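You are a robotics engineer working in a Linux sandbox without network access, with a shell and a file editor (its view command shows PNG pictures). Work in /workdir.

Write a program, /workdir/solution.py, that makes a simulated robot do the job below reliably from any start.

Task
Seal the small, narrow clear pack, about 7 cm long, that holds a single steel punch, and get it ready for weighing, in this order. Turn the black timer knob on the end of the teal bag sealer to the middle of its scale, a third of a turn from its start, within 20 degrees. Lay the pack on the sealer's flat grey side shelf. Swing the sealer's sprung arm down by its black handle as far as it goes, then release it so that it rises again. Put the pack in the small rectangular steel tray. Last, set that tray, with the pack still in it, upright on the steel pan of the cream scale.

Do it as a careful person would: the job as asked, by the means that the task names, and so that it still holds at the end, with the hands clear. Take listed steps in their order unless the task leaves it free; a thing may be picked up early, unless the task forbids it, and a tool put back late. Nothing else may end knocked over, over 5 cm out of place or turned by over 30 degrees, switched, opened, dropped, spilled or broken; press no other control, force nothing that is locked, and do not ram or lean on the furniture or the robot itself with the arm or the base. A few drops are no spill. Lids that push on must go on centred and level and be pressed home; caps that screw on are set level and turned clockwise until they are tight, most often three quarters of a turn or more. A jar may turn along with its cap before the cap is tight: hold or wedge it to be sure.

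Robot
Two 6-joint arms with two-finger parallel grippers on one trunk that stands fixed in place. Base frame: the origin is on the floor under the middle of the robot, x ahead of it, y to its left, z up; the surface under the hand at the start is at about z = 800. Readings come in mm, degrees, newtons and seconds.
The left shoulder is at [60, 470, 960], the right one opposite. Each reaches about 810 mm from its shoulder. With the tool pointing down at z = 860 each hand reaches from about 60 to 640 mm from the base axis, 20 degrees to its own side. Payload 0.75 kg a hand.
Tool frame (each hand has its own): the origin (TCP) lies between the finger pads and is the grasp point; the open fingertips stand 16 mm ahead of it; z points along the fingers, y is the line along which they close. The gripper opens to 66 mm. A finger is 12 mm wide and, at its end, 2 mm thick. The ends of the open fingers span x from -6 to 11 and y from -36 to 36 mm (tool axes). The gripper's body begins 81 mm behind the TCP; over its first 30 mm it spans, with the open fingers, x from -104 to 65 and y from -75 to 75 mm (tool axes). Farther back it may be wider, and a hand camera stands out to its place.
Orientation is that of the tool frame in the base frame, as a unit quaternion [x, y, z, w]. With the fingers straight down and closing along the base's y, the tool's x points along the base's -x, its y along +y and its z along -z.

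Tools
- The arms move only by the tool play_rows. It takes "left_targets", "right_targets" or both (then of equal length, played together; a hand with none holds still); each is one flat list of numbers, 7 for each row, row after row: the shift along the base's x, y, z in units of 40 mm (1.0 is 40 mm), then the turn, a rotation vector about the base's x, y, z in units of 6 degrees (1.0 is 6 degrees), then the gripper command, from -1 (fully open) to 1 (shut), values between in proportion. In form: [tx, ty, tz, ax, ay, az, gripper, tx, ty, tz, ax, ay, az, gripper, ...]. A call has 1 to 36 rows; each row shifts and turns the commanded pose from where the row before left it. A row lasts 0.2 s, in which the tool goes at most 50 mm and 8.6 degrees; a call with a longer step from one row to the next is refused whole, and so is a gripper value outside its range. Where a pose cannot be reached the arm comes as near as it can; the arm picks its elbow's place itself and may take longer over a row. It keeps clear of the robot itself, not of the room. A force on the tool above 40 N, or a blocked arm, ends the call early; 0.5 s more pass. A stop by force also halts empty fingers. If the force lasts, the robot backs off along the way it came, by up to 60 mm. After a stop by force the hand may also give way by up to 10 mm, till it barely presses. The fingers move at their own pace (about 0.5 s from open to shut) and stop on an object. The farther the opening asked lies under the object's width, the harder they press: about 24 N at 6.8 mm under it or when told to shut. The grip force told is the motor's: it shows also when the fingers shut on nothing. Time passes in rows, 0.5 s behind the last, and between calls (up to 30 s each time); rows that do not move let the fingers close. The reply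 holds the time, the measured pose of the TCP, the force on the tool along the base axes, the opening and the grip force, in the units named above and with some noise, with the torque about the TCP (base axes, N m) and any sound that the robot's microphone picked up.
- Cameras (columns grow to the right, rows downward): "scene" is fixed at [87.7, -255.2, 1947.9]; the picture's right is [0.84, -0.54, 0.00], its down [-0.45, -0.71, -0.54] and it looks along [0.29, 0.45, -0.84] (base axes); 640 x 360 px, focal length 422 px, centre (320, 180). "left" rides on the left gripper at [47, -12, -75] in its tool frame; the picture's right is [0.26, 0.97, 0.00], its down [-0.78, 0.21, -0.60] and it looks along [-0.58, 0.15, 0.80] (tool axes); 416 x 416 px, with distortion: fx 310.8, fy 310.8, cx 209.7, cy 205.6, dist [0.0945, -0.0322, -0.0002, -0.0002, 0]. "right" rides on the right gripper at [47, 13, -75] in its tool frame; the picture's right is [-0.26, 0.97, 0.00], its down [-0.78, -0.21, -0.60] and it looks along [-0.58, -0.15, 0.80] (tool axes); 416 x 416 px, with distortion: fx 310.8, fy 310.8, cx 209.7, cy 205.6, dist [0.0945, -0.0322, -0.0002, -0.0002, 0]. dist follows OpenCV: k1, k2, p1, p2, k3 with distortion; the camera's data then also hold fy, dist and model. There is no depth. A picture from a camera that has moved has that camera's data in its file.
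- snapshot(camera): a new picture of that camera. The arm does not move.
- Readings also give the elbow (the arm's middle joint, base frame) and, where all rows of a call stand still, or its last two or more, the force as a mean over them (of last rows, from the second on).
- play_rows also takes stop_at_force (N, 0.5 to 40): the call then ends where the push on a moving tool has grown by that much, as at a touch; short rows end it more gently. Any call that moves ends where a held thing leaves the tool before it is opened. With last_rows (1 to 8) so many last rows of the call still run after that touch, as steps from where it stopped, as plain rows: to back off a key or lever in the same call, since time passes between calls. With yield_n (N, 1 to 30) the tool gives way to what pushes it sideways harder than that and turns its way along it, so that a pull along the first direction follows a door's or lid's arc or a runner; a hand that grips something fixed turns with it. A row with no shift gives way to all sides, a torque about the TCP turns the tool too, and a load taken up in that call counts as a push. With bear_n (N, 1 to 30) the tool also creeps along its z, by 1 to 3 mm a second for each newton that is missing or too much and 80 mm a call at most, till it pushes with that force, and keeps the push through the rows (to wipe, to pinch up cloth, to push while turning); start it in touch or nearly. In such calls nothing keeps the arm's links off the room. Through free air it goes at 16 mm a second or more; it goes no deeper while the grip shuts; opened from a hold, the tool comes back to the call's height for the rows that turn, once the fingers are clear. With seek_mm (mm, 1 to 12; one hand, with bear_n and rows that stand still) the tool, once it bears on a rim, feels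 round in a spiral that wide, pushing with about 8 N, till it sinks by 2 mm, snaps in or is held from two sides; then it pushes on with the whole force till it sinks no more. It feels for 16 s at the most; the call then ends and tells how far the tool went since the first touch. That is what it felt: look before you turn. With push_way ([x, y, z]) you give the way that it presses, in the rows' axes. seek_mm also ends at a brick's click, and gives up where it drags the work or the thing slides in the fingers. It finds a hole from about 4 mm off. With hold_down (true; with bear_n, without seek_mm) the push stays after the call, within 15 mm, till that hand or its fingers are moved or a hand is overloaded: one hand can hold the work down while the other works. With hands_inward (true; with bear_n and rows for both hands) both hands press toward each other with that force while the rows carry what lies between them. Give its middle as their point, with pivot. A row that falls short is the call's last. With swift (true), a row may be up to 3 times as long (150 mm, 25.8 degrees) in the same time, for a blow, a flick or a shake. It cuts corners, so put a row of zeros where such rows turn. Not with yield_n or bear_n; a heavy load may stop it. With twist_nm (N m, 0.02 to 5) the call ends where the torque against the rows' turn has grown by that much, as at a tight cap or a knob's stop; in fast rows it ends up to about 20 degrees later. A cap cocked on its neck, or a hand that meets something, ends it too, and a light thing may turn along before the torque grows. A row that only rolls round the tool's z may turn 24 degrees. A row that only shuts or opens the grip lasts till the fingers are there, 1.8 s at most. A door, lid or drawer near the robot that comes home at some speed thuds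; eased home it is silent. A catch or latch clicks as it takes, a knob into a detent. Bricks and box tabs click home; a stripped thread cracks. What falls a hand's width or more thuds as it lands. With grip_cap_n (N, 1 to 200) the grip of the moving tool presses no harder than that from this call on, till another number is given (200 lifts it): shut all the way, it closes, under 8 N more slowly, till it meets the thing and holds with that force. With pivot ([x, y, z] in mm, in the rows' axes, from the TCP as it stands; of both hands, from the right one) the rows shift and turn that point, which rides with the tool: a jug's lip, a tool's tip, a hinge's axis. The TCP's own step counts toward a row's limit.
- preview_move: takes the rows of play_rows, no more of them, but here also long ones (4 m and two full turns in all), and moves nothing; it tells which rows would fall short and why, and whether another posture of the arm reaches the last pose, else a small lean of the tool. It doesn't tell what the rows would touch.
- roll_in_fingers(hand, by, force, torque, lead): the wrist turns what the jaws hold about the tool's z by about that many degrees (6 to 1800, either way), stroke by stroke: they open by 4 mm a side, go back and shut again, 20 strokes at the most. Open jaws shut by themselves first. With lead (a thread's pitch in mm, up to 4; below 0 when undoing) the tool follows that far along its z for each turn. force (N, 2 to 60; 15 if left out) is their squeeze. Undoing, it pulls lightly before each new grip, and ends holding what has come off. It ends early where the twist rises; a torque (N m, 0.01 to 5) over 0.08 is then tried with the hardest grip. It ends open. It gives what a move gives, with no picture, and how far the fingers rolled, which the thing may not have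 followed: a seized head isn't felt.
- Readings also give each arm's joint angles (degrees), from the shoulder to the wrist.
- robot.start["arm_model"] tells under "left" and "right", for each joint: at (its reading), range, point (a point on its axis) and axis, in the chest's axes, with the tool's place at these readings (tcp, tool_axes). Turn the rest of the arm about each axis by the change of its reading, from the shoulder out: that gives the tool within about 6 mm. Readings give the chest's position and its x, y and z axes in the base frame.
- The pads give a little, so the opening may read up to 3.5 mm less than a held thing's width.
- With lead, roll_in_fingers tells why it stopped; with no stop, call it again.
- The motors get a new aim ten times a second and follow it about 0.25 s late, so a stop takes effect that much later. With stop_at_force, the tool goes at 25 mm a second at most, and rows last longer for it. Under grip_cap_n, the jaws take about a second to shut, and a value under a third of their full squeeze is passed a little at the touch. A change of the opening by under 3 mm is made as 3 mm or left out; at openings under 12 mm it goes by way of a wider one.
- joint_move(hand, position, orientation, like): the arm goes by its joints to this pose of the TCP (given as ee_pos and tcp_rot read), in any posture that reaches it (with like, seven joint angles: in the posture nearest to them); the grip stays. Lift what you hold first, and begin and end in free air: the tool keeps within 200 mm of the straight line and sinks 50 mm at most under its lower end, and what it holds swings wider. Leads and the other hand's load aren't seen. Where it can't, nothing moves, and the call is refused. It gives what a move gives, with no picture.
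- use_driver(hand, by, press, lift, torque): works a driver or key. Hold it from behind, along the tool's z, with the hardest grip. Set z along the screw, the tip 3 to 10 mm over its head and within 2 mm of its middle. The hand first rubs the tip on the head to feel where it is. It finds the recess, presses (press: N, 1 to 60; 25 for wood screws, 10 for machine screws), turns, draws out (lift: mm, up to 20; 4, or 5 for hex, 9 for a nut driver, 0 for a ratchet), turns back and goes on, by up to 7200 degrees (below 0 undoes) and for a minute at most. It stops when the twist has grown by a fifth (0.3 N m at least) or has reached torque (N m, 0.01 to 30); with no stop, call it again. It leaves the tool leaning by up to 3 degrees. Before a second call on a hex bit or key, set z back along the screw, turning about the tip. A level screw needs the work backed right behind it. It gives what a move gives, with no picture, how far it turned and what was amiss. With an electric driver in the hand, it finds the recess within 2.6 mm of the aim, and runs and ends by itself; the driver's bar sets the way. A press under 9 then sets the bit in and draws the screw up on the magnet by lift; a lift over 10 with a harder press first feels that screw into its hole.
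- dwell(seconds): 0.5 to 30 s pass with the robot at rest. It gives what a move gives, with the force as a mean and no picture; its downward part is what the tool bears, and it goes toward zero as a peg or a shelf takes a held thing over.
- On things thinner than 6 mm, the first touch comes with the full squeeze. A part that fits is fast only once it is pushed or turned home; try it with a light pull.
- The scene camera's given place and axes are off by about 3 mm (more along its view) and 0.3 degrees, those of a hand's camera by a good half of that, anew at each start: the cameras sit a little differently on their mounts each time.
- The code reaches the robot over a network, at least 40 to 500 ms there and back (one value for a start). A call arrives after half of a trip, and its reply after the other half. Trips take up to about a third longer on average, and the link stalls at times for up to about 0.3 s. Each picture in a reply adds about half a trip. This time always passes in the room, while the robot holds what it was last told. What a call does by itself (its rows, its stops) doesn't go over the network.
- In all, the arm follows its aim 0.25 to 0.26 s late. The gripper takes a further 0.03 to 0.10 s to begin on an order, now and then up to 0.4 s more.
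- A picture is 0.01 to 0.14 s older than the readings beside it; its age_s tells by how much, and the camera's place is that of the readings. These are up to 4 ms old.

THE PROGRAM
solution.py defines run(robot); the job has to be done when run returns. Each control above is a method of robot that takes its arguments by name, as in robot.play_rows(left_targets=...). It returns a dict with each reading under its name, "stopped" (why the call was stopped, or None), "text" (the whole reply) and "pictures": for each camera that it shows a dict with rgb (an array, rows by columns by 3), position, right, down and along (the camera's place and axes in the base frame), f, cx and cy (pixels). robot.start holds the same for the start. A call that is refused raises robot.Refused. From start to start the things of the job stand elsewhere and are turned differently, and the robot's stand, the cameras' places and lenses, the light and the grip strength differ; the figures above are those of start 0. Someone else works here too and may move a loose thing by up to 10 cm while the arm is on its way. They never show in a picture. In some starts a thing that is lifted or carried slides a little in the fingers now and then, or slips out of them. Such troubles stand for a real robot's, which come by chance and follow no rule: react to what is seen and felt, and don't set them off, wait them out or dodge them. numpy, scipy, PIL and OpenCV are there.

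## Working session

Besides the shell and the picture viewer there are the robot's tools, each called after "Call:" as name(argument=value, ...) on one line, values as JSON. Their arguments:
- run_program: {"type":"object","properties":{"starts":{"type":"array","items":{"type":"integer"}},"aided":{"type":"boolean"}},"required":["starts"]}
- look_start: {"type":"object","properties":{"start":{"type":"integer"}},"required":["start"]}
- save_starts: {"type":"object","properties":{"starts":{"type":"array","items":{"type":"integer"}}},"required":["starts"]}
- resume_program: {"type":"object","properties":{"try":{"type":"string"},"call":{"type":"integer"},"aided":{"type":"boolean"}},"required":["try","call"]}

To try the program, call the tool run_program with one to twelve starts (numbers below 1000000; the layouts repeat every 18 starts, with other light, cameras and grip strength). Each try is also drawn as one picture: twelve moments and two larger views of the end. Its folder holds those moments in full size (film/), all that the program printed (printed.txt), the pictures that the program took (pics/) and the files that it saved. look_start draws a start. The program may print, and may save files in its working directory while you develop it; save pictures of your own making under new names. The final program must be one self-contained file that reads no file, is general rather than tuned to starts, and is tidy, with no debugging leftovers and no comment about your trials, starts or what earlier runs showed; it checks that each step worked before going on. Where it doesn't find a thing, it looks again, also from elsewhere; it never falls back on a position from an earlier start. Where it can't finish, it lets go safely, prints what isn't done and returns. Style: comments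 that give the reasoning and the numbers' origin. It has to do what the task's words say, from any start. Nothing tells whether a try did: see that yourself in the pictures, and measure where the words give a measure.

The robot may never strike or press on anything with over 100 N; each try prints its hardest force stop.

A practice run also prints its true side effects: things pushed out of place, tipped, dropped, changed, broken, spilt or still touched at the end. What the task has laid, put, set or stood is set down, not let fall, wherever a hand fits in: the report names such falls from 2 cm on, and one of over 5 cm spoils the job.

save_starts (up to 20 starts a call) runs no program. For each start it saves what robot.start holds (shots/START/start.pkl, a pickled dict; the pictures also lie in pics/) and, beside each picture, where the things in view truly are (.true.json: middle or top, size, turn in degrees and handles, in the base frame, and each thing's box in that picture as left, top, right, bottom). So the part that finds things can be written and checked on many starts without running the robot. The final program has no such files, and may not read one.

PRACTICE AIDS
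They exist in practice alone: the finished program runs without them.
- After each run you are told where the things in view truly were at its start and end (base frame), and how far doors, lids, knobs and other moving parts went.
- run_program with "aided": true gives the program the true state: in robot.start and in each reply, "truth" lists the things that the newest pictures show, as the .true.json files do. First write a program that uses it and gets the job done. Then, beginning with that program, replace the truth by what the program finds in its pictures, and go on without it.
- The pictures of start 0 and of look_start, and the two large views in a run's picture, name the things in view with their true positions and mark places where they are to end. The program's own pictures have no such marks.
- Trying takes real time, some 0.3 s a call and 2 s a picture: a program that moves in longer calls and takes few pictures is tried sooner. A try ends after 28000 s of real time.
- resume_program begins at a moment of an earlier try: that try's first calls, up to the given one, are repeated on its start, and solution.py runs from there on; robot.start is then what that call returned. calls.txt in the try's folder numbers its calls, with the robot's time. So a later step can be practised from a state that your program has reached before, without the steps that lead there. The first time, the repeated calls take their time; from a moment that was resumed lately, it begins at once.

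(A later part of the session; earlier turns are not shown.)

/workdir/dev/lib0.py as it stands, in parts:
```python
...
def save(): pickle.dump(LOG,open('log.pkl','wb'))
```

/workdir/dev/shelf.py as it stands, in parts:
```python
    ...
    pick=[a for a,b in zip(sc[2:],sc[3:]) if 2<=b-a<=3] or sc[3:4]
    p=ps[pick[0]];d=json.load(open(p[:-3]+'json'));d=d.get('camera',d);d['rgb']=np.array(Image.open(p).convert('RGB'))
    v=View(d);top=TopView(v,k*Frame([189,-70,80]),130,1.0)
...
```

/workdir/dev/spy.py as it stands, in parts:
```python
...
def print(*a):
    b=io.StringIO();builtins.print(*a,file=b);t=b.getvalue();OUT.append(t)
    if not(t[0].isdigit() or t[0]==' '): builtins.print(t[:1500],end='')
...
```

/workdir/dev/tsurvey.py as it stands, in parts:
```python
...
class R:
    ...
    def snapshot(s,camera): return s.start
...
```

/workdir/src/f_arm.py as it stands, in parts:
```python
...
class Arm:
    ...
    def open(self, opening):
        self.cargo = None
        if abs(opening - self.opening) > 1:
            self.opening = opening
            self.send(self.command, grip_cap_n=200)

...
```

View /workdir/pics/shelf.png

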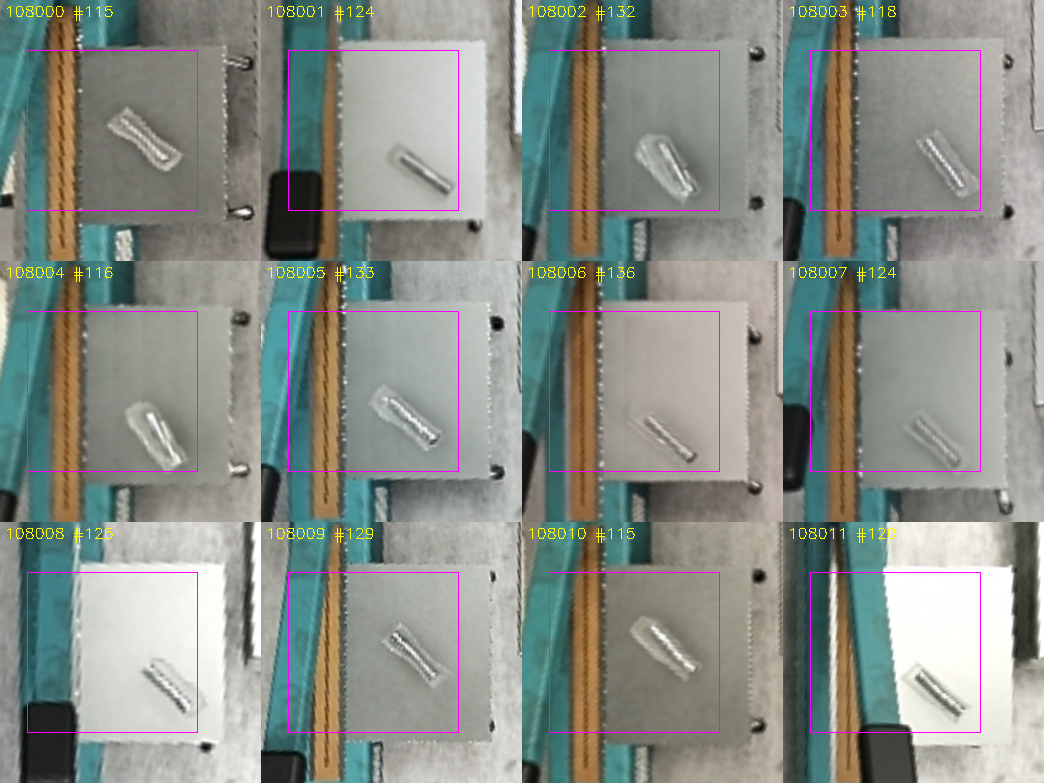

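Call:
run_program(starts=[108012,108013,108014,108015,108016,108017,234013,345607,456789,567015,678915,789013], aided=false)

```text
start 108012: the program ran to its end; ended at 301 s after 228 calls; force stops 0; side effects: none; picture: runs/018_start108012/film.png
truly, at the start (base frame, mm): sealing time dial middle [371.0, 400.0, 833.0], turned to 0.0 degrees (shut 0.0, open 240.0); wrapped punch middle [337.0, 256.0, 808.0], turned 171.0 degrees; sealer tray top [560.0, 348.0, 875.0], turned -90.0 degrees; sealer arm middle [559.0, 400.0, 976.0], turned to -0.0 degrees (shut 0.0, open 22.0); parts tray top [460.0, -13.0, 804.0], turned -26.0 degrees; small parts tray middle [460.0, -13.0, 810.0], turned -26.0 degrees; scale pan top [654.0, 101.0, 870.0], turned 90.0 degrees; inspection stamp middle [450.0, -700.0, 835.0], turned -90.0 degrees
truly, at the end (base frame, mm): sealing time dial middle [371.0, 400.0, 833.0], turned to 116.4 degrees (shut 0.0, open 240.0); wrapped punch middle [655.0, 95.0, 890.0]; sealer tray top [560.0, 348.0, 875.0], turned -90.0 degrees; sealer arm middle [559.0, 400.0, 976.0], turned to -0.0 degrees (shut 0.0, open 22.0); parts tray top [655.0, 92.0, 874.0], turned -47.0 degrees; small parts tray middle [655.0, 92.0, 880.0], turned -47.0 degrees; scale pan top [654.0, 101.0, 870.0], turned 90.0 degrees; bag sealer middle [580.0, 339.0, 857.0], turned -90.0 degrees; inspection stamp middle [450.0, -700.0, 835.0], turned -90.0 degrees
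truly, parts that move: sealing time dial turns from 0 (shut) to 240 (open) degrees: 0 at the start, 0 to 116.4 on the way, 116.4 at the end; sealer arm turns from 0 (shut) to 22 (open) degrees: -0 at the start, -0 to 22 on the way, -0 at the end; tare key slides from 0 (shut) to 2 (open) mm: -0 at the start, -0 to -0 on the way, -0 at the end; scale's power key slides from 0 (shut) to 2 (open) mm: -0 at the start, -0 to -0 on the way, -0 at the end; degreaser spray trigger turns from 0 (shut) to 20 (open) degrees: -0 at the start, -0 to -0 on the way, -0 at the end
All done.

start 108013: the program ran to its end; ended at 281 s after 194 calls; force stops 0; side effects: none; picture: runs/018_start108013/film.png
truly, at the start (base frame, mm): sealing time dial middle [371.0, 400.0, 833.0], turned to 0.0 degrees (shut 0.0, open 240.0); wrapped punch middle [505.0, 100.0, 808.0], turned 140.0 degrees; sealer tray top [560.0, 348.0, 875.0], turned -90.0 degrees; sealer arm middle [559.0, 400.0, 976.0], turned to -0.0 degrees (shut 0.0, open 22.0); parts tray top [382.0, -23.0, 804.0], turned 127.0 degrees; small parts tray middle [382.0, -23.0, 810.0], turned 127.0 degrees; scale pan top [654.0, 101.0, 870.0], turned 90.0 degrees; inspection stamp middle [450.0, -700.0, 835.0], turned -90.0 degrees
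truly, at the end (base frame, mm): sealing time dial middle [371.0, 400.0, 833.0], turned to 116.7 degrees (shut 0.0, open 240.0); wrapped punch middle [649.0, 108.0, 891.0]; sealer tray top [560.0, 348.0, 875.0], turned -90.0 degrees; sealer arm middle [559.0, 400.0, 976.0], turned to -0.0 degrees (shut 0.0, open 22.0); parts tray top [650.0, 106.0, 874.0], turned 136.0 degrees; small parts tray middle [650.0, 106.0, 880.0], turned 136.0 degrees; scale pan top [654.0, 101.0, 870.0], turned 90.0 degrees; bag sealer middle [580.0, 338.0, 857.0], turned -90.0 degrees; inspection stamp middle [450.0, -700.0, 835.0], turned -90.0 degrees
truly, parts that move: sealing time dial turns from 0 (shut) to 240 (open) degrees: 0 at the start, 0 to 116.7 on the way, 116.7 at the end; sealer arm turns from 0 (shut) to 22 (open) degrees: -0 at the start, -0 to 22 on the way, -0 at the end; tare key slides from 0 (shut) to 2 (open) mm: -0 at the start, -0 to -0 on the way, -0 at the end; scale's power key slides from 0 (shut) to 2 (open) mm: -0 at the start, -0 to -0 on the way, -0 at the end
All done.

start 108014: the program ran to its end; ended at 356 s after 186 calls; force stops 0; side effects: none; picture: runs/018_start108014/film.png
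truly, at the start (base frame, mm): sealing time dial middle [321.0, 150.0, 833.0], turned to 0.0 degrees (shut 0.0, open 240.0); wrapped punch middle [308.0, -23.0, 808.0], turned -178.0 degrees; sealer tray top [510.0, 98.0, 875.0], turned -90.0 degrees; sealer arm middle [509.0, 150.0, 976.0], turned to -0.0 degrees (shut 0.0, open 22.0); parts tray top [419.0, -167.0, 804.0], turned -42.0 degrees; small parts tray middle [419.0, -167.0, 810.0], turned -42.0 degrees; scale pan top [604.0, -149.0, 870.0], turned 90.0 degrees
truly, at the end (base frame, mm): sealing time dial middle [321.0, 150.0, 833.0], turned to 127.3 degrees (shut 0.0, open 240.0); wrapped punch middle [609.0, -143.0, 886.0]; sealer tray top [510.0, 98.0, 875.0], turned -90.0 degrees; sealer arm middle [509.0, 150.0, 976.0], turned to -0.0 degrees (shut 0.0, open 22.0); parts tray top [607.0, -152.0, 874.0], turned 54.0 degrees; small parts tray middle [607.0, -152.0, 880.0], turned 54.0 degrees; scale pan top [604.0, -149.0, 870.0], turned 90.0 degrees
truly, parts that move: sealing time dial turns from 0 (shut) to 240 (open) degrees: 0 at the start, 0 to 127.3 on the way, 127.3 at the end; sealer arm turns from 0 (shut) to 22 (open) degrees: -0 at the start, -0 to 22 on the way, -0 at the end; tare key slides from 0 (shut) to 2 (open) mm: -0 at the start, -0 to -0 on the way, -0 at the end; scale's power key slides from 0 (shut) to 2 (open) mm: -0 at the start, -0 to -0 on the way, -0 at the end
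All done.

start 108015: the program ran to its end; ended at 298 s after 206 calls; force stops 0; side effects: none; picture: runs/018_start108015/film.png
truly, at the start (base frame, mm): sealing time dial middle [321.0, 250.0, 833.0], turned to 0.0 degrees (shut 0.0, open 240.0); wrapped punch middle [429.0, 23.0, 808.0], turned -178.0 degrees; sealer tray top [510.0, 198.0, 875.0], turned -90.0 degrees; sealer arm middle [509.0, 250.0, 976.0], turned to -0.0 degrees (shut 0.0, open 22.0); parts tray top [351.0, -149.0, 804.0], turned 171.0 degrees; small parts tray middle [351.0, -149.0, 810.0], turned 171.0 degrees; scale pan top [604.0, -49.0, 870.0], turned 90.0 degrees; bag sealer middle [530.0, 189.0, 857.0], turned -90.0 degrees
truly, at the end (base frame, mm): sealing time dial middle [321.0, 249.0, 833.0], turned to 122.6 degrees (shut 0.0, open 240.0); wrapped punch middle [609.0, -55.0, 890.0]; sealer tray top [510.0, 198.0, 875.0], turned -90.0 degrees; sealer arm middle [509.0, 250.0, 976.0], turned to -0.0 degrees (shut 0.0, open 22.0); parts tray top [608.0, -56.0, 874.0], turned -135.0 degrees; small parts tray middle [608.0, -56.0, 880.0], turned -135.0 degrees; scale pan top [604.0, -49.0, 870.0], turned 90.0 degrees
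truly, parts that move: sealing time dial turns from 0 (shut) to 240 (open) degrees: 0 at the start, 0 to 122.6 on the way, 122.6 at the end; sealer arm turns from 0 (shut) to 22 (open) degrees: -0 at the start, -0 to 22 on the way, -0 at the end; tare key slides from 0 (shut) to 2 (open) mm: -0 at the start, -0 to -0 on the way, -0 at the end; scale's power key slides from 0 (shut) to 2 (open) mm: -0 at the start, -0 to -0 on the way, -0 at the end
lay_on_shelf: there is no way to carry the pack
All done.

start 108016: the program ran to its end; ended at 294 s after 210 calls; force stops 0; side effects: none; picture: runs/018_start108016/film.png
truly, at the start (base frame, mm): sealing time dial middle [321.0, 250.0, 833.0], turned to 0.0 degrees (shut 0.0, open 240.0); wrapped punch middle [454.0, 18.0, 808.0], turned -100.0 degrees; sealer tray top [510.0, 198.0, 875.0], turned -90.0 degrees; sealer arm middle [509.0, 250.0, 976.0], turned to -0.0 degrees (shut 0.0, open 22.0); parts tray top [314.0, -92.0, 804.0], turned -14.0 degrees; small parts tray middle [314.0, -92.0, 810.0], turned -14.0 degrees; scale pan top [604.0, -49.0, 870.0], turned 90.0 degrees; bag sealer middle [530.0, 189.0, 857.0], turned -90.0 degrees
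truly, at the end (base frame, mm): sealing time dial middle [321.0, 250.0, 833.0], turned to 126.2 degrees (shut 0.0, open 240.0); wrapped punch middle [614.0, -59.0, 891.0]; sealer tray top [510.0, 198.0, 875.0], turned -90.0 degrees; sealer arm middle [509.0, 250.0, 976.0], turned to -0.0 degrees (shut 0.0, open 22.0); parts tray top [608.0, -61.0, 874.0], turned 42.0 degrees; small parts tray middle [608.0, -61.0, 880.0], turned 42.0 degrees; scale pan top [604.0, -49.0, 870.0], turned 90.0 degrees; bag sealer middle [530.0, 188.0, 857.0], turned -90.0 degrees
truly, parts that move: sealing time dial turns from 0 (shut) to 240 (open) degrees: 0 at the start, 0 to 126.2 on the way, 126.2 at the end; sealer arm turns from 0 (shut) to 22 (open) degrees: -0 at the start, -0 to 22 on the way, -0 at the end; tare key slides from 0 (shut) to 2 (open) mm: -0 at the start, -0 to -0 on the way, -0 at the end; scale's power key slides from 0 (shut) to 2 (open) mm: -0 at the start, -0 to -0 on the way, -0 at the end
All done.

start 108017: the program ran to its end; ended at 278 s after 185 calls; force stops 0; side effects: none; picture: runs/018_start108017/film.png
truly, at the start (base frame, mm): sealing time dial middle [321.0, 350.0, 833.0], turned to 0.0 degrees (shut 0.0, open 240.0); wrapped punch middle [426.0, 107.0, 808.0], turned 1.0 degrees; sealer tray top [510.0, 298.0, 875.0], turned -90.0 degrees; sealer arm middle [509.0, 350.0, 976.0], turned to -0.0 degrees (shut 0.0, open 22.0); parts tray top [350.0, -58.0, 804.0], turned -5.0 degrees; small parts tray middle [350.0, -58.0, 810.0], turned -5.0 degrees; scale pan top [604.0, 51.0, 870.0], turned 90.0 degrees; bag sealer middle [530.0, 289.0, 857.0], turned -90.0 degrees; inspection stamp middle [400.0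, -750.0, 835.0], turned -90.0 degrees
truly, at the end (base frame, mm): sealing time dial middle [321.0, 350.0, 833.0], turned to 118.1 degrees (shut 0.0, open 240.0); wrapped punch middle [615.0, 46.0, 890.0]; sealer tray top [510.0, 298.0, 875.0], turned -90.0 degrees; sealer arm middle [509.0, 350.0, 976.0], turned to -0.0 degrees (shut 0.0, open 22.0); parts tray top [606.0, 48.0, 874.0], turned -46.0 degrees; small parts tray middle [606.0, 48.0, 880.0], turned -46.0 degrees; scale pan top [604.0, 51.0, 870.0], turned 90.0 degrees; bag sealer middle [530.0, 288.0, 857.0], turned -90.0 degrees; inspection stamp middle [400.0, -750.0, 835.0], turned -90.0 degrees
truly, parts that move: sealing time dial turns from 0 (shut) to 240 (open) degrees: 0 at the start, 0 to 118.1 on the way, 118.1 at the end; sealer arm turns from 0 (shut) to 22 (open) degrees: -0 at the start, -0 to 22 on the way, -0 at the end; tare key slides from 0 (shut) to 2 (open) mm: -0 at the start, -0 to -0 on the way, -0 at the end; scale's power key slides from 0 (shut) to 2 (open) mm: -0 at the start, -0 to -0 on the way, -0 at the end
fill_tray: the pack slipped out of the fingers
All done.

start 234013: the program ran to its end; ended at 368 s after 205 calls; force stops 0; side effects: none; picture: runs/018_start234013/film.png
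truly, at the start (base frame, mm): sealing time dial middle [371.0, 400.0, 833.0], turned to 0.0 degrees (shut 0.0, open 240.0); wrapped punch middle [505.0, 100.0, 808.0], turned 140.0 degrees; sealer tray top [560.0, 348.0, 875.0], turned -90.0 degrees; sealer arm middle [559.0, 400.0, 976.0], turned to -0.0 degrees (shut 0.0, open 22.0); parts tray top [382.0, -23.0, 804.0], turned 127.0 degrees; small parts tray middle [382.0, -23.0, 810.0], turned 127.0 degrees; scale pan top [654.0, 101.0, 870.0], turned 90.0 degrees; inspection stamp middle [450.0, -700.0, 835.0], turned -90.0 degrees
truly, at the end (base frame, mm): sealing time dial middle [371.0, 400.0, 833.0], turned to 117.5 degrees (shut 0.0, open 240.0); wrapped punch middle [631.0, 106.0, 892.0]; sealer tray top [560.0, 348.0, 875.0], turned -90.0 degrees; sealer arm middle [559.0, 400.0, 976.0], turned to -0.0 degrees (shut 0.0, open 22.0); parts tray top [634.0, 110.0, 874.0], turned 136.0 degrees; small parts tray middle [634.0, 110.0, 880.0], turned 136.0 degrees; scale pan top [654.0, 101.0, 870.0], turned 90.0 degrees; bag sealer middle [580.0, 338.0, 857.0], turned -90.0 degrees; inspection stamp middle [450.0, -700.0, 835.0], turned -90.0 degrees
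truly, parts that move: sealing time dial turns from 0 (shut) to 240 (open) degrees: 0 at the start, 0 to 117.5 on the way, 117.5 at the end; sealer arm turns from 0 (shut) to 22 (open) degrees: -0 at the start, -0 to 22 on the way, -0 at the end; tare key slides from 0 (shut) to 2 (open) mm: -0 at the start, -0 to -0 on the way, -0 at the end; scale's power key slides from 0 (shut) to 2 (open) mm: -0 at the start, -0 to -0 on the way, -0 at the end
All done.

start 345607: the program ran to its end; ended at 289 s after 206 calls; force stops 0; side effects: none; picture: runs/018_start345607/film.png
truly, at the start (base frame, mm): sealing time dial middle [371.0, 200.0, 833.0], turned to 0.0 degrees (shut 0.0, open 240.0); wrapped punch middle [444.0, -36.0, 808.0], turned 106.0 degrees; sealer tray top [560.0, 148.0, 875.0], turned -90.0 degrees; sealer arm middle [559.0, 200.0, 976.0], turned to -0.0 degrees (shut 0.0, open 22.0); parts tray top [444.0, -178.0, 804.0], turned 147.0 degrees; small parts tray middle [444.0, -178.0, 810.0], turned 147.0 degrees; scale pan top [654.0, -99.0, 870.0], turned 90.0 degrees
truly, at the end (base frame, mm): wrapped punch middle [657.0, -125.0, 892.0]; sealer tray top [560.0, 148.0, 875.0], turned -90.0 degrees; sealer arm middle [559.0, 200.0, 976.0], turned to -0.0 degrees (shut 0.0, open 22.0); parts tray top [652.0, -121.0, 874.0], turned 56.0 degrees; small parts tray middle [652.0, -121.0, 880.0], turned 56.0 degrees; scale pan top [654.0, -99.0, 870.0], turned 90.0 degrees
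truly, parts that move: sealing time dial turns from 0 (shut) to 240 (open) degrees: 0 at the start, 0 to 116.5 on the way, 116.5 at the end; sealer arm turns from 0 (shut) to 22 (open) degrees: -0 at the start, -0 to 22 on the way, -0 at the end; tare key slides from 0 (shut) to 2 (open) mm: -0 at the start, -0 to -0 on the way, -0 at the end; scale's power key slides from 0 (shut) to 2 (open) mm: -0 at the start, -0 to -0 on the way, -0 at the end
All done.

start 456789: the program ran to its end; ended at 286 s after 190 calls; force stops 0; side effects: none; picture: runs/018_start456789/film.png
truly, at the start (base frame, mm): sealing time dial middle [371.0, 200.0, 833.0], turned to 0.0 degrees (shut 0.0, open 240.0); wrapped punch middle [451.0, -30.0, 808.0], turned -152.0 degrees; sealer tray top [560.0, 148.0, 875.0], turned -90.0 degrees; sealer arm middle [559.0, 200.0, 976.0], turned to -0.0 degrees (shut 0.0, open 22.0); parts tray top [360.0, -130.0, 804.0], turned 5.0 degrees; small parts tray middle [360.0, -130.0, 810.0], turned 5.0 degrees; scale pan top [654.0, -99.0, 870.0], turned 90.0 degrees
truly, at the end (base frame, mm): sealing time dial middle [371.0, 200.0, 833.0], turned to 112.7 degrees (shut 0.0, open 240.0); wrapped punch middle [644.0, -114.0, 890.0]; sealer tray top [560.0, 148.0, 875.0], turned -90.0 degrees; sealer arm middle [559.0, 200.0, 976.0], turned to -0.0 degrees (shut 0.0, open 22.0); parts tray top [644.0, -111.0, 874.0], turned 44.0 degrees; small parts tray middle [644.0, -111.0, 880.0], turned 44.0 degrees; scale pan top [654.0, -99.0, 870.0], turned 90.0 degrees
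truly, parts that move: sealing time dial turns from 0 (shut) to 240 (open) degrees: 0 at the start, 0 to 112.7 on the way, 112.7 at the end; sealer arm turns from 0 (shut) to 22 (open) degrees: -0 at the start, -0 to 22 on the way, -0 at the end; scale's power key slides from 0 (shut) to 2 (open) mm: -0 at the start, -0 to -0 on the way, -0 at the end; tare key slides from 0 (shut) to 2 (open) mm: -0 at the start, -0 to -0 on the way, -0 at the end
All done.

start 567015: the program ran to its end; ended at 313 s after 229 calls; force stops 0; side effects: none; picture: runs/018_start567015/film.png
truly, at the start (base frame, mm): sealing time dial middle [321.0, 250.0, 833.0], turned to 0.0 degrees (shut 0.0, open 240.0); wrapped punch middle [429.0, 23.0, 808.0], turned -178.0 degrees; sealer tray top [510.0, 198.0, 875.0], turned -90.0 degrees; sealer arm middle [509.0, 250.0, 976.0], turned to -0.0 degrees (shut 0.0, open 22.0); parts tray top [351.0, -149.0, 804.0], turned 171.0 degrees; small parts tray middle [351.0, -149.0, 810.0], turned 171.0 degrees; scale pan top [604.0, -49.0, 870.0], turned 90.0 degrees; bag sealer middle [530.0, 189.0, 857.0], turned -90.0 degrees
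truly, at the end (base frame, mm): sealing time dial middle [321.0, 250.0, 833.0], turned to 125.2 degrees (shut 0.0, open 240.0); wrapped punch middle [616.0, -32.0, 885.0]; sealer tray top [510.0, 198.0, 875.0], turned -90.0 degrees; sealer arm middle [509.0, 250.0, 976.0], turned to -0.0 degrees (shut 0.0, open 22.0); parts tray top [603.0, -47.0, 874.0], turned -140.0 degrees; small parts tray middle [603.0, -47.0, 880.0], turned -140.0 degrees; scale pan top [604.0, -49.0, 870.0], turned 90.0 degrees
truly, parts that move: sealing time dial turns from 0 (shut) to 240 (open) degrees: 0 at the start, 0 to 125.2 on the way, 125.2 at the end; sealer arm turns from 0 (shut) to 22 (open) degrees: -0 at the start, -0 to 22 on the way, -0 at the end; tare key slides from 0 (shut) to 2 (open) mm: -0 at the start, -0 to -0 on the way, -0 at the end; scale's power key slides from 0 (shut) to 2 (open) mm: -0 at the start, -0 to -0 on the way, -0 at the end
lay_on_shelf: there is no way to carry the pack
All done.

start 678915: the program ran to its end; ended at 332 s after 193 calls; force stops 0; side effects: none; picture: runs/018_start678915/film.png
truly, at the start (base frame, mm): sealing time dial middle [371.0, 400.0, 833.0], turned to 0.0 degrees (shut 0.0, open 240.0); wrapped punch middle [452.0, 123.0, 808.0], turned -7.0 degrees; sealer tray top [560.0, 348.0, 875.0], turned -90.0 degrees; sealer arm middle [559.0, 400.0, 976.0], turned to -0.0 degrees (shut 0.0, open 22.0); parts tray top [377.0, -31.0, 804.0], turned -69.0 degrees; small parts tray middle [377.0, -31.0, 810.0], turned -69.0 degrees; scale pan top [654.0, 101.0, 870.0], turned 90.0 degrees; inspection stamp middle [450.0, -700.0, 835.0], turned -90.0 degrees
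truly, at the end (base frame, mm): sealing time dial middle [371.0, 400.0, 833.0], turned to 119.8 degrees (shut 0.0, open 240.0); wrapped punch middle [657.0, 109.0, 890.0]; sealer tray top [560.0, 348.0, 875.0], turned -90.0 degrees; sealer arm middle [559.0, 400.0, 976.0], turned to -0.0 degrees (shut 0.0, open 22.0); parts tray top [661.0, 115.0, 874.0], turned -15.0 degrees; small parts tray middle [661.0, 115.0, 880.0], turned -15.0 degrees; scale pan top [654.0, 101.0, 870.0], turned 90.0 degrees; bag sealer middle [580.0, 338.0, 857.0], turned -90.0 degrees; inspection stamp middle [450.0, -700.0, 835.0], turned -90.0 degrees
truly, parts that move: sealing time dial turns from 0 (shut) to 240 (open) degrees: 0 at the start, 0 to 119.8 on the way, 119.8 at the end; sealer arm turns from 0 (shut) to 22 (open) degrees: -0 at the start, -0 to 22 on the way, -0 at the end; scale's power key slides from 0 (shut) to 2 (open) mm: -0 at the start, -0 to -0 on the way, -0 at the end; tare key slides from 0 (shut) to 2 (open) mm: -0 at the start, -0 to -0 on the way, -0 at the end
All done.

start 789013: the program ran to its end; ended at 334 s after 214 calls; force stops 0; side effects: none; picture: runs/018_start789013/film.png
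truly, at the start (base frame, mm): sealing time dial middle [371.0, 200.0, 833.0], turned to 0.0 degrees (shut 0.0, open 240.0); wrapped punch middle [464.0, -20.0, 808.0], turned 3.0 degrees; sealer tray top [560.0, 148.0, 875.0], turned -90.0 degrees; sealer arm middle [559.0, 200.0, 976.0], turned to -0.0 degrees (shut 0.0, open 22.0); parts tray top [409.0, -144.0, 804.0], turned -48.0 degrees; small parts tray middle [409.0, -144.0, 810.0], turned -48.0 degrees; scale pan top [654.0, -99.0, 870.0], turned 90.0 degrees
truly, at the end (base frame, mm): sealing time dial middle [371.0, 199.0, 833.0], turned to 124.1 degrees (shut 0.0, open 240.0); wrapped punch middle [636.0, -107.0, 890.0]; sealer tray top [560.0, 148.0, 875.0], turned -90.0 degrees; sealer arm middle [559.0, 200.0, 976.0], turned to -0.0 degrees (shut 0.0, open 22.0); parts tray top [644.0, -96.0, 874.0], turned 29.0 degrees; small parts tray middle [644.0, -96.0, 880.0], turned 29.0 degrees; scale pan top [654.0, -99.0, 870.0], turned 90.0 degrees
truly, parts that move: sealing time dial turns from 0 (shut) to 240 (open) degrees: 0 at the start, 0 to 124.1 on the way, 124.1 at the end; sealer arm turns from 0 (shut) to 22 (open) degrees: -0 at the start, -0 to 22 on the way, -0 at the end; scale's power key slides from 0 (shut) to 2 (open) mm: -0 at the start, -0 to -0 on the way, -0 at the end; tare key slides from 0 (shut) to 2 (open) mm: -0 at the start, -0 to -0 on the way, -0 at the end
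All done.
```

```bash
cd /workdir; python3 dev/shelf.py 018; for s in 108017 108015; do echo $s; ls runs/018_start$s/pics/*.png | xargs -n1 basename | tr '\n' ' ' | sed 's/.png//g'; echo; done
```

```text
108017
000_left 000_right 000_scene 002_scene 008_left 011_left 014_left 026_left 027_left 031_left 046_left 053_scene 058_left 072_left 095_left 098_left 118_scene 122_left 126_scene 129_left 133_left 135_left 147_left 168_scene 169_scene 171_right 176_left 178_left 180_left 214_left 216_scene 
108015
000_left 000_right 000_scene 002_scene 009_left 011_left 014_left 026_left 029_left 032_left 044_left 052_scene 057_left 070_left 093_scene 098_left 109_left 131_left 134_left 154_scene 156_right 158_scene 160_right 163_right 166_right 179_right 200_right 202_right 204_right 237_right 239_scene 
```

View /workdir/pics/shelf.png

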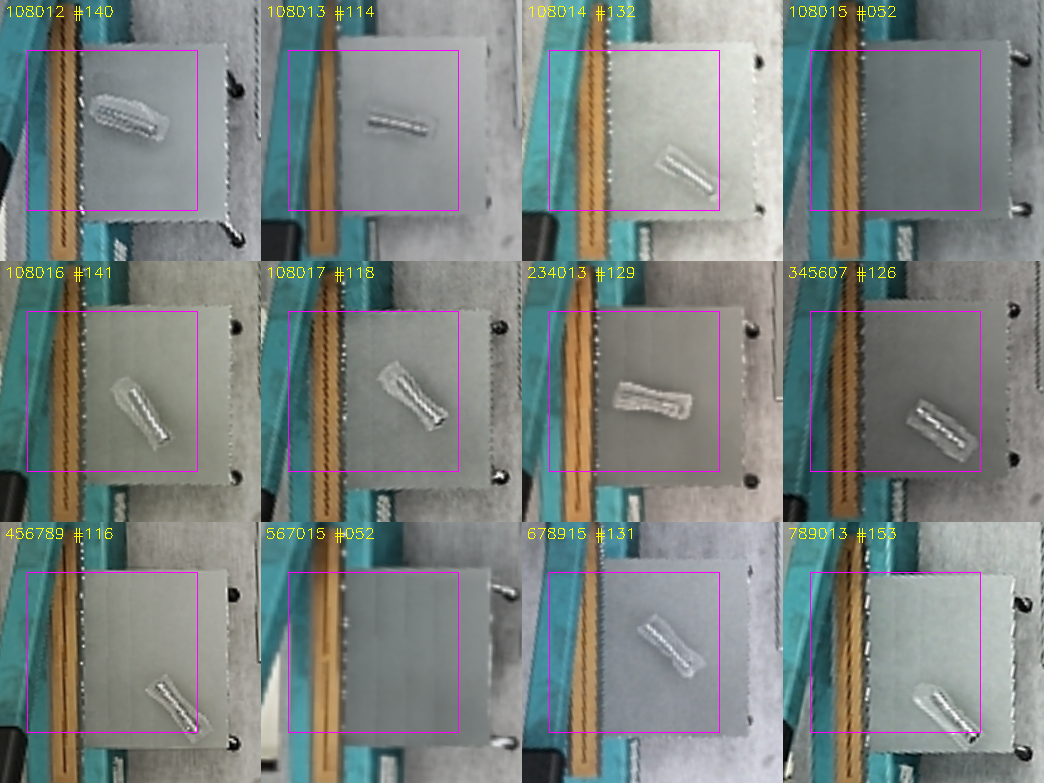

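```bash
cd /workdir; sed -i 's/p=ps\[pick\[0\]\]/pick=[a for a in pick if int(os.path.basename(ps[a])[:3])>105];p=ps[pick[0]]/' dev/shelf.py; python3 dev/shelf.py 018_start108015 018_start567015; sed -n 147,170p runs/018_start108017/calls.txt | tr '\n' ';'; python3 - <<'E'
from PIL import Image
r='/workdir/runs/018_start108017/pics/'
ims=[Image.open(r+n+'.png').convert('RGB') for n in('135_left','147_left','171_right')]
s=Image.open('/workdir/pics/shelf.png')
o=Image.new('RGB',(1248,416+261))
for i,m in enumerate(ims): o.paste(m,(416*i,0))
o.paste(s.crop((0,0,522,261)),(0,416));o.save('/workdir/pics/p0.png')
E
```

```text
147 230.9 s joint_move;148 231.0 s snapshot;149 234.9 s joint_move;150 235.1 s snapshot;151 238.4 s joint_move;152 238.5 s snapshot;153 241.9 s play_rows;154 242.8 s play_rows;155 244.0 s play_rows;156 245.2 s play_rows;157 246.1 s play_rows;158 246.9 s play_rows;159 247.7 s play_rows;160 248.6 s play_rows;161 249.4 s play_rows;162 250.4 s play_rows;163 251.2 s play_rows;164 252.7 s play_rows;165 253.5 s play_rows;166 254.7 s play_rows;167 256.4 s play_rows;168 257.2 s play_rows;169 258.9 s play_rows;170 259.7 s play_rows;
```

View /workdir/pics/p0.png

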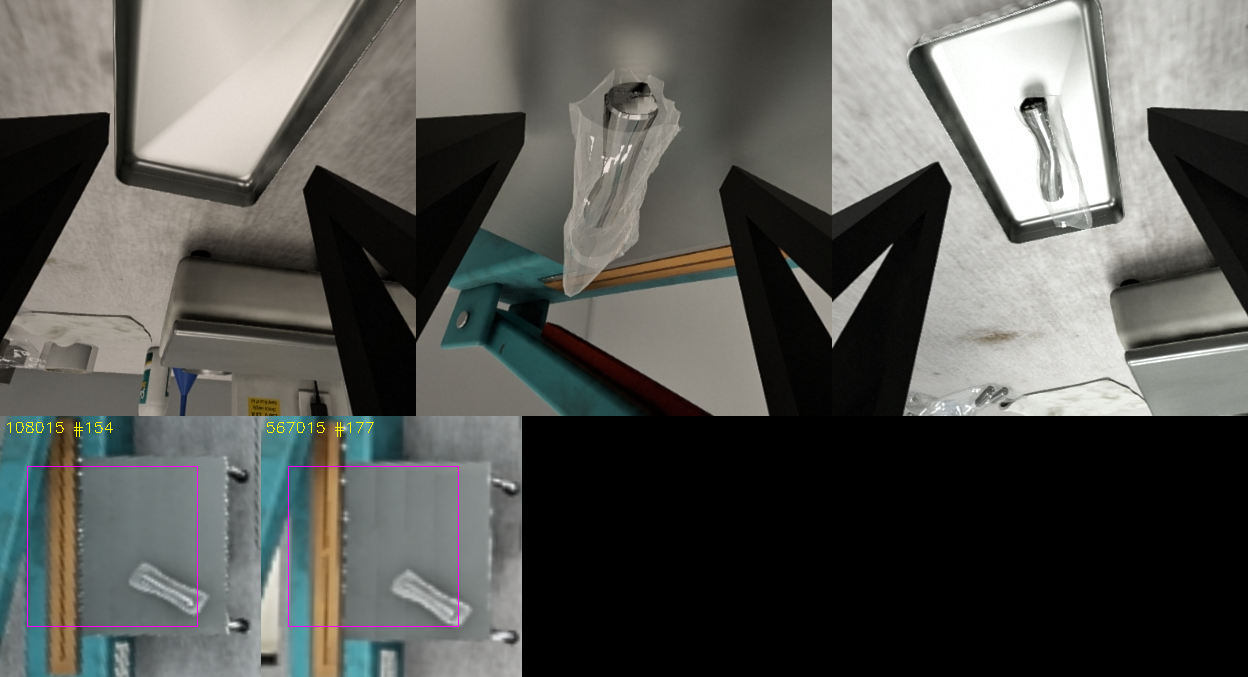

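```bash
cd /workdir; cat src/*.py dev/spy.py > solution.py
```

```text
(no output)
```

Call:
run_program(starts=[108017,108015], aided=true)

```text
start 108017: the program ran to its end; ended at 291 s after 202 calls; force stops 0; side effects: none; picture: runs/019_start108017/film.png
truly, at the start (base frame, mm): sealing time dial middle [321.0, 350.0, 833.0], turned to 0.0 degrees (shut 0.0, open 240.0); wrapped punch middle [426.0, 107.0, 808.0], turned 1.0 degrees; sealer tray top [510.0, 298.0, 875.0], turned -90.0 degrees; sealer arm middle [509.0, 350.0, 976.0], turned to -0.0 degrees (shut 0.0, open 22.0); parts tray top [350.0, -58.0, 804.0], turned -5.0 degrees; small parts tray middle [350.0, -58.0, 810.0], turned -5.0 degrees; scale pan top [604.0, 51.0, 870.0], turned 90.0 degrees; bag sealer middle [530.0, 289.0, 857.0], turned -90.0 degrees; inspection stamp middle [400.0, -750.0, 835.0], turned -90.0 degrees
truly, at the end (base frame, mm): sealing time dial middle [321.0, 350.0, 833.0], turned to 120.9 degrees (shut 0.0, open 240.0); wrapped punch middle [610.0, 51.0, 890.0]; sealer tray top [510.0, 298.0, 875.0], turned -90.0 degrees; sealer arm middle [509.0, 350.0, 976.0], turned to -0.0 degrees (shut 0.0, open 22.0); parts tray top [603.0, 51.0, 874.0], turned 0.0 degrees; small parts tray middle [603.0, 51.0, 880.0], turned 0.0 degrees; scale pan top [604.0, 51.0, 870.0], turned 90.0 degrees; bag sealer middle [530.0, 288.0, 857.0], turned -90.0 degrees; inspection stamp middle [400.0, -750.0, 835.0], turned -90.0 degrees
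truly, parts that move: sealing time dial turns from 0 (shut) to 240 (open) degrees: 0 at the start, 0 to 120.9 on the way, 120.9 at the end; sealer arm turns from 0 (shut) to 22 (open) degrees: -0 at the start, -0 to 22 on the way, -0 at the end; tare key slides from 0 (shut) to 2 (open) mm: -0 at the start, -0 to -0 on the way, -0 at the end; scale's power key slides from 0 (shut) to 2 (open) mm: -0 at the start, -0 to -0 on the way, -0 at the end; degreaser spray trigger turns from 0 (shut) to 20 (open) degrees: -0 at the start, -0 to -0 on the way, -0 at the end
fill_tray: the tray has been moved
All done.

start 108015: the program ran to its end; ended at 291 s after 196 calls; force stops 0; side effects: none; picture: runs/019_start108015/film.png
truly, at the start (base frame, mm): sealing time dial middle [321.0, 250.0, 833.0], turned to 0.0 degrees (shut 0.0, open 240.0); wrapped punch middle [429.0, 23.0, 808.0], turned -178.0 degrees; sealer tray top [510.0, 198.0, 875.0], turned -90.0 degrees; sealer arm middle [509.0, 250.0, 976.0], turned to -0.0 degrees (shut 0.0, open 22.0); parts tray top [351.0, -149.0, 804.0], turned 171.0 degrees; small parts tray middle [351.0, -149.0, 810.0], turned 171.0 degrees; scale pan top [604.0, -49.0, 870.0], turned 90.0 degrees; bag sealer middle [530.0, 189.0, 857.0], turned -90.0 degrees
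truly, at the end (base frame, mm): sealing time dial middle [321.0, 249.0, 833.0], turned to 122.7 degrees (shut 0.0, open 240.0); wrapped punch middle [624.0, -38.0, 885.0]; sealer tray top [510.0, 198.0, 875.0], turned -90.0 degrees; sealer arm middle [509.0, 250.0, 976.0], turned to -0.0 degrees (shut 0.0, open 22.0); parts tray top [613.0, -47.0, 874.0], turned -135.0 degrees; small parts tray middle [613.0, -47.0, 880.0], turned -135.0 degrees; scale pan top [604.0, -49.0, 870.0], turned 90.0 degrees
truly, parts that move: sealing time dial turns from 0 (shut) to 240 (open) degrees: 0 at the start, 0 to 122.7 on the way, 122.7 at the end; sealer arm turns from 0 (shut) to 22 (open) degrees: -0 at the start, -0 to 22 on the way, -0 at the end; tare key slides from 0 (shut) to 2 (open) mm: -0 at the start, -0 to -0 on the way, -0 at the end; scale's power key slides from 0 (shut) to 2 (open) mm: -0 at the start, -0 to -0 on the way, -0 at the end
fill_tray: the tray has been moved
All done.
```

```bash
cd /workdir; sed -n 161,192p runs/018_start108017/calls.txt | sed 's/play_rows/p/;s/ s / /' | tr '\n' ';'; echo; sed -n 64,108p runs/018_start108015/calls.txt | sed 's/play_rows/p/;s/ s / /' | tr '\n' ';'; echo; python3 dev/digest.py 019 | cut -c1-400
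```

```text
161 249.4 p;162 250.4 p;163 251.2 p;164 252.7 p;165 253.5 p;166 254.7 p;167 256.4 p;168 257.2 p;169 258.9 p;170 259.7 p;171 262.0 p;172 263.2 p;173 264.3 p;174 265.1 p;175 266.0 p;176 266.8 p;177 267.6 p;178 268.4 p;179 269.5 p;180 271.3 p;181 272.3 p;182 273.8 joint_move;183 273.9 snapshot;184 277.8 joint_move;185 277.9 snapshot;
64 110.1 p;65 110.9 p;66 111.7 p;67 112.4 p;68 113.2 p;69 114.0 p;70 115.0 p;71 116.8 p;72 118.6 p;73 119.6 joint_move;74 121.5 joint_move;75 121.6 snapshot;76 127.7 p;77 129.9 joint_move;78 131.2 joint_move;79 131.2 snapshot;80 133.2 joint_move;81 134.1 p;82 135.4 p;83 136.6 p;84 137.4 p;85 138.2 p;86 138.9 p;87 139.7 p;88 140.5 p;89 140.6 snapshot;90 145.4 p;91 146.2 p;92 147.8 p;93 148.8 p;94 150.4 p;95 152.1 p;96 154.1 p;97 155.3 p;98 156.3 p;99 157.2 p;100 158.0 p;101 158.8 p;102 159.6 p;103 160.4 p;104 161.4 p;105 163.2 p;106 164.3 p;107 165.6 joint_move;108 165.7 snapshot;
019_start108015 d.99 d.98 d.96 d.96 d.96 d.96 d.96 P1.24/0.43 [pl c4.8 l0/15] e2 pe(0,-1,0.41) e1 P1.40/0.64 h[0.-1.0.] P0.85/0.45 [pr c1.6 l50/35] P0.89/0.53 [pr c1.5 l50/35] T.99 P0.25/0.04 
  107   MOVED small parts tray [351.0, -149.0, 810.0] -> [342.0, -196.0, 810.0] 174.0 0
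   
  108   MOVED small parts tray [342.0, -196.0, 810.0] -> [340.0, -208.0, 810.0] 175.0 0
   T- 
  109   MOVED small parts tray [340.0, -208.0, 810.0] -> [337.0, -225.0, 810.0] 175.0 0
   T- T- 
  !!113 fill_tray: the tray has been moved
   P0.89/0.54 [pr c1.5 l50/35] T.98 P0.13 T.99 e1 pe(4,4,0.61) e2 T.98 P1.38/0.25 [tr c0.4 l40/40] T.98 P1.31/0.06 [tr c0.4 l40/40] T.91 e4 e10 T.96 P0.98/0.22 OK
019_start108017 d.99 d.97 d.98 d.96 d.97 d.00 d.98 P1.12/0.51 [pl c0.7 l10/10] e0 pe(2,2,0.49) e-0 P1.52/0.73 h[0.0.0.] P1.52/0.69 [pl c0.2 l20/20] P1.51/0.68 [pl c0.2 l20/20] T.99 P 
  112   MOVED small parts tray [350.0, -58.0, 810.0] -> [347.0, -126.0, 810.0] -5.0 0
   T- T- T- 
  !!118 fill_tray: the tray has been moved
   P1.51/0.69 [pl c2.2 l40/40] T.98 P0.03/0.02 T.99 e-1 pe(3,1,0.63) e2 T.98 P1.46/0.19 [tl c1.5 l40/40] T.96 P1.44/0.24 [tl c1.5 l45/45] T.98 e1 e5 T.98 P1.40/0.09 OK
```

```bash
cd /workdir; sed -n 108,146p runs/018_start108017/calls.txt | sed 's/play_rows/p/;s/ s / /' | tr '\n' ';'; echo;  sed -n 40,64p runs/018_start108015/calls.txt | sed 's/play_rows/p/;s/ s / /' | tr '\n' ';'; cat > solution.py <<'E'
def run(robot):
    s=robot.start
    print(s['text'][:900])
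    for c in ('left','scene'):
        for t in robot.snapshot(camera=c).get('truth',[]):
            if t['name'] in('wrapped punch','small parts tray'): print(c,t)
E
```

```text
108 169.1 joint_move;109 170.1 joint_move;110 170.2 snapshot;111 173.1 joint_move;112 173.3 snapshot;113 177.1 joint_move;114 177.9 p;115 179.1 p;116 180.3 p;117 181.3 p;118 182.1 p;119 182.9 p;120 183.8 p;121 184.6 p;122 185.5 p;123 185.6 snapshot;124 190.4 p;125 191.3 p;126 192.7 p;127 195.1 p;128 196.6 p;129 197.4 p;130 200.0 p;131 201.2 p;132 202.4 p;133 203.3 p;134 204.1 p;135 204.9 p;136 205.8 p;137 207.1 p;138 208.2 p;139 210.2 p;140 212.4 joint_move;141 212.5 snapshot;142 216.0 snapshot;143 222.8 joint_move;144 223.0 snapshot;145 227.5 joint_move;146 228.5 p;
40 74.8 joint_move;41 74.9 snapshot;42 81.7 joint_move;43 83.1 joint_move;44 84.4 joint_move;45 84.5 snapshot;46 86.5 joint_move;47 87.2 p;48 88.6 p;49 89.9 p;50 90.7 p;51 91.5 p;52 92.3 p;53 93.1 p;54 93.9 p;55 94.8 p;56 94.8 snapshot;57 99.7 p;58 100.5 p;59 102.1 p;60 104.4 p;61 106.9 p;62 108.1 p;63 109.3 p;64 110.1 p;
```

Call:
resume_program(try="018_start108017", call=136, aided=true)

```text
start 108017: the program ran to its end; ended at 206 s after 2 calls; force stops 0; side effects: parts tray is still touched; bag single is still touched; picture: runs/020_start108017/film.png
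truly, at the start (base frame, mm): sealing time dial middle [321.0, 350.0, 833.0], turned to 0.0 degrees (shut 0.0, open 240.0); wrapped punch middle [426.0, 107.0, 808.0], turned 1.0 degrees; sealer tray top [510.0, 298.0, 875.0], turned -90.0 degrees; sealer arm middle [509.0, 350.0, 976.0], turned to -0.0 degrees (shut 0.0, open 22.0); parts tray top [350.0, -58.0, 804.0], turned -5.0 degrees; small parts tray middle [350.0, -58.0, 810.0], turned -5.0 degrees; scale pan top [604.0, 51.0, 870.0], turned 90.0 degrees; bag sealer middle [530.0, 289.0, 857.0], turned -90.0 degrees; inspection stamp middle [400.0, -750.0, 835.0], turned -90.0 degrees
truly, at the end (base frame, mm): sealing time dial middle [321.0, 350.0, 833.0], turned to 118.1 degrees (shut 0.0, open 240.0); wrapped punch middle [360.0, -61.0, 821.0]; sealer tray top [510.0, 298.0, 875.0], turned -90.0 degrees; sealer arm middle [509.0, 350.0, 976.0], turned to -0.0 degrees (shut 0.0, open 22.0); parts tray top [350.0, -58.0, 804.0], turned -5.0 degrees; small parts tray middle [350.0, -58.0, 810.0], turned -5.0 degrees; scale pan top [604.0, 51.0, 870.0], turned 90.0 degrees; parts scale middle [637.0, 51.0, 835.0], turned 90.0 degrees; scale's power key middle [727.0, 95.0, 857.0], slid to -0.0 (shut 0.0, open 2.0); tare key middle [727.0, 130.0, 857.0], slid to -0.0 (shut 0.0, open 2.0); inspection stamp middle [400.0, -750.0, 835.0], turned -90.0 degrees; bag sealer middle [530.0, 288.0, 857.0], turned -90.0 degrees
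truly, parts that move: sealing time dial turns from 0 (shut) to 240 (open) degrees: 0 at the start, 0 to 118.1 on the way, 118.1 at the end; sealer arm turns from 0 (shut) to 22 (open) degrees: -0 at the start, -0 to 22 on the way, -0 at the end; tare key slides from 0 (shut) to 2 (open) mm: -0 at the start, -0 to -0 on the way, -0 at the end; scale's power key slides from 0 (shut) to 2 (open) mm: -0 at the start, -0 to -0 on the way, -0 at the end
clock: 205.8
left_ee_pos: [343.1, -63.1, 822.7]
left_tcp_rot: [0.035, 0.984, -0.007, 0.177]
left_wrist_force: [2.5, -7.3, 9.5]
left_wrist_torque: [0.37, 0.26, 0.15]
left_grip_width: 11.4
left_gripper_force: 2.6
left_joint angles: [67.9, 54.6, 0.0, 49.8, -19.7, 67.4, 70.2]
left_elbow: [165.1, 211.0, 1084.9]
right_ee_pos: [300.2, -470.3, 1158.2]
right_tcp_rot: [-0.001, 1.0, 0.002, -0.004]
right_wrist_force: [0.4, 0.2, 0.1]
right_wrist_torque: [0.0, 0.0, -0.01]
right_grip_width: 66.1
right_gripper_force: 0.1
right_joint angles: [-0.3, -19.2, 0.0, 90.7, 0.3, 109.1, -0.3]
right_elbow: [17.9, -470.1, 1263.1]
left joints allow a turn about the tool's z of: [240.0, -100.0]
chest position: [0.0, -0.0, 960.0]
chest axes: [[1.0, 0.0, 0.0001], [0.0, 1.0, 0.0], [-0.0001, 0.0, 1.0]]
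left {'name': 'wrapped punch', 'centre': [360.0, -61.0, 821.0], 'corners': [[396.0, -57.0, 816.0], [329.0, -43.0, 820.0], [323.0, -70.0, 823.0], [394.0, -78.0, 823.0]], 'top_z': 844.0}
left {'name': 'small parts tray', 'centre': [350.0, -58.0, 810.0], 'size': [125.0, 75.0, 20.0], 'yaw': -4.0, 'tilt': 0, 'foot_top_z': [800.0, 820.0]}
scene {'name': 'wrapped punch', 'centre': [359.0, -60.0, 821.0], 'corners': [[396.0, -55.0, 816.0], [328.0, -45.0, 818.0], [323.0, -69.0, 824.0], [394.0, -76.0, 824.0]], 'top_z': 844.0}
scene {'name': 'small parts tray', 'centre': [350.0, -57.0, 810.0], 'size': [125.0, 75.0, 20.0], 'yaw': -5.0, 'tilt': 0, 'foot_top_z': [800.0, 820.0]}
```

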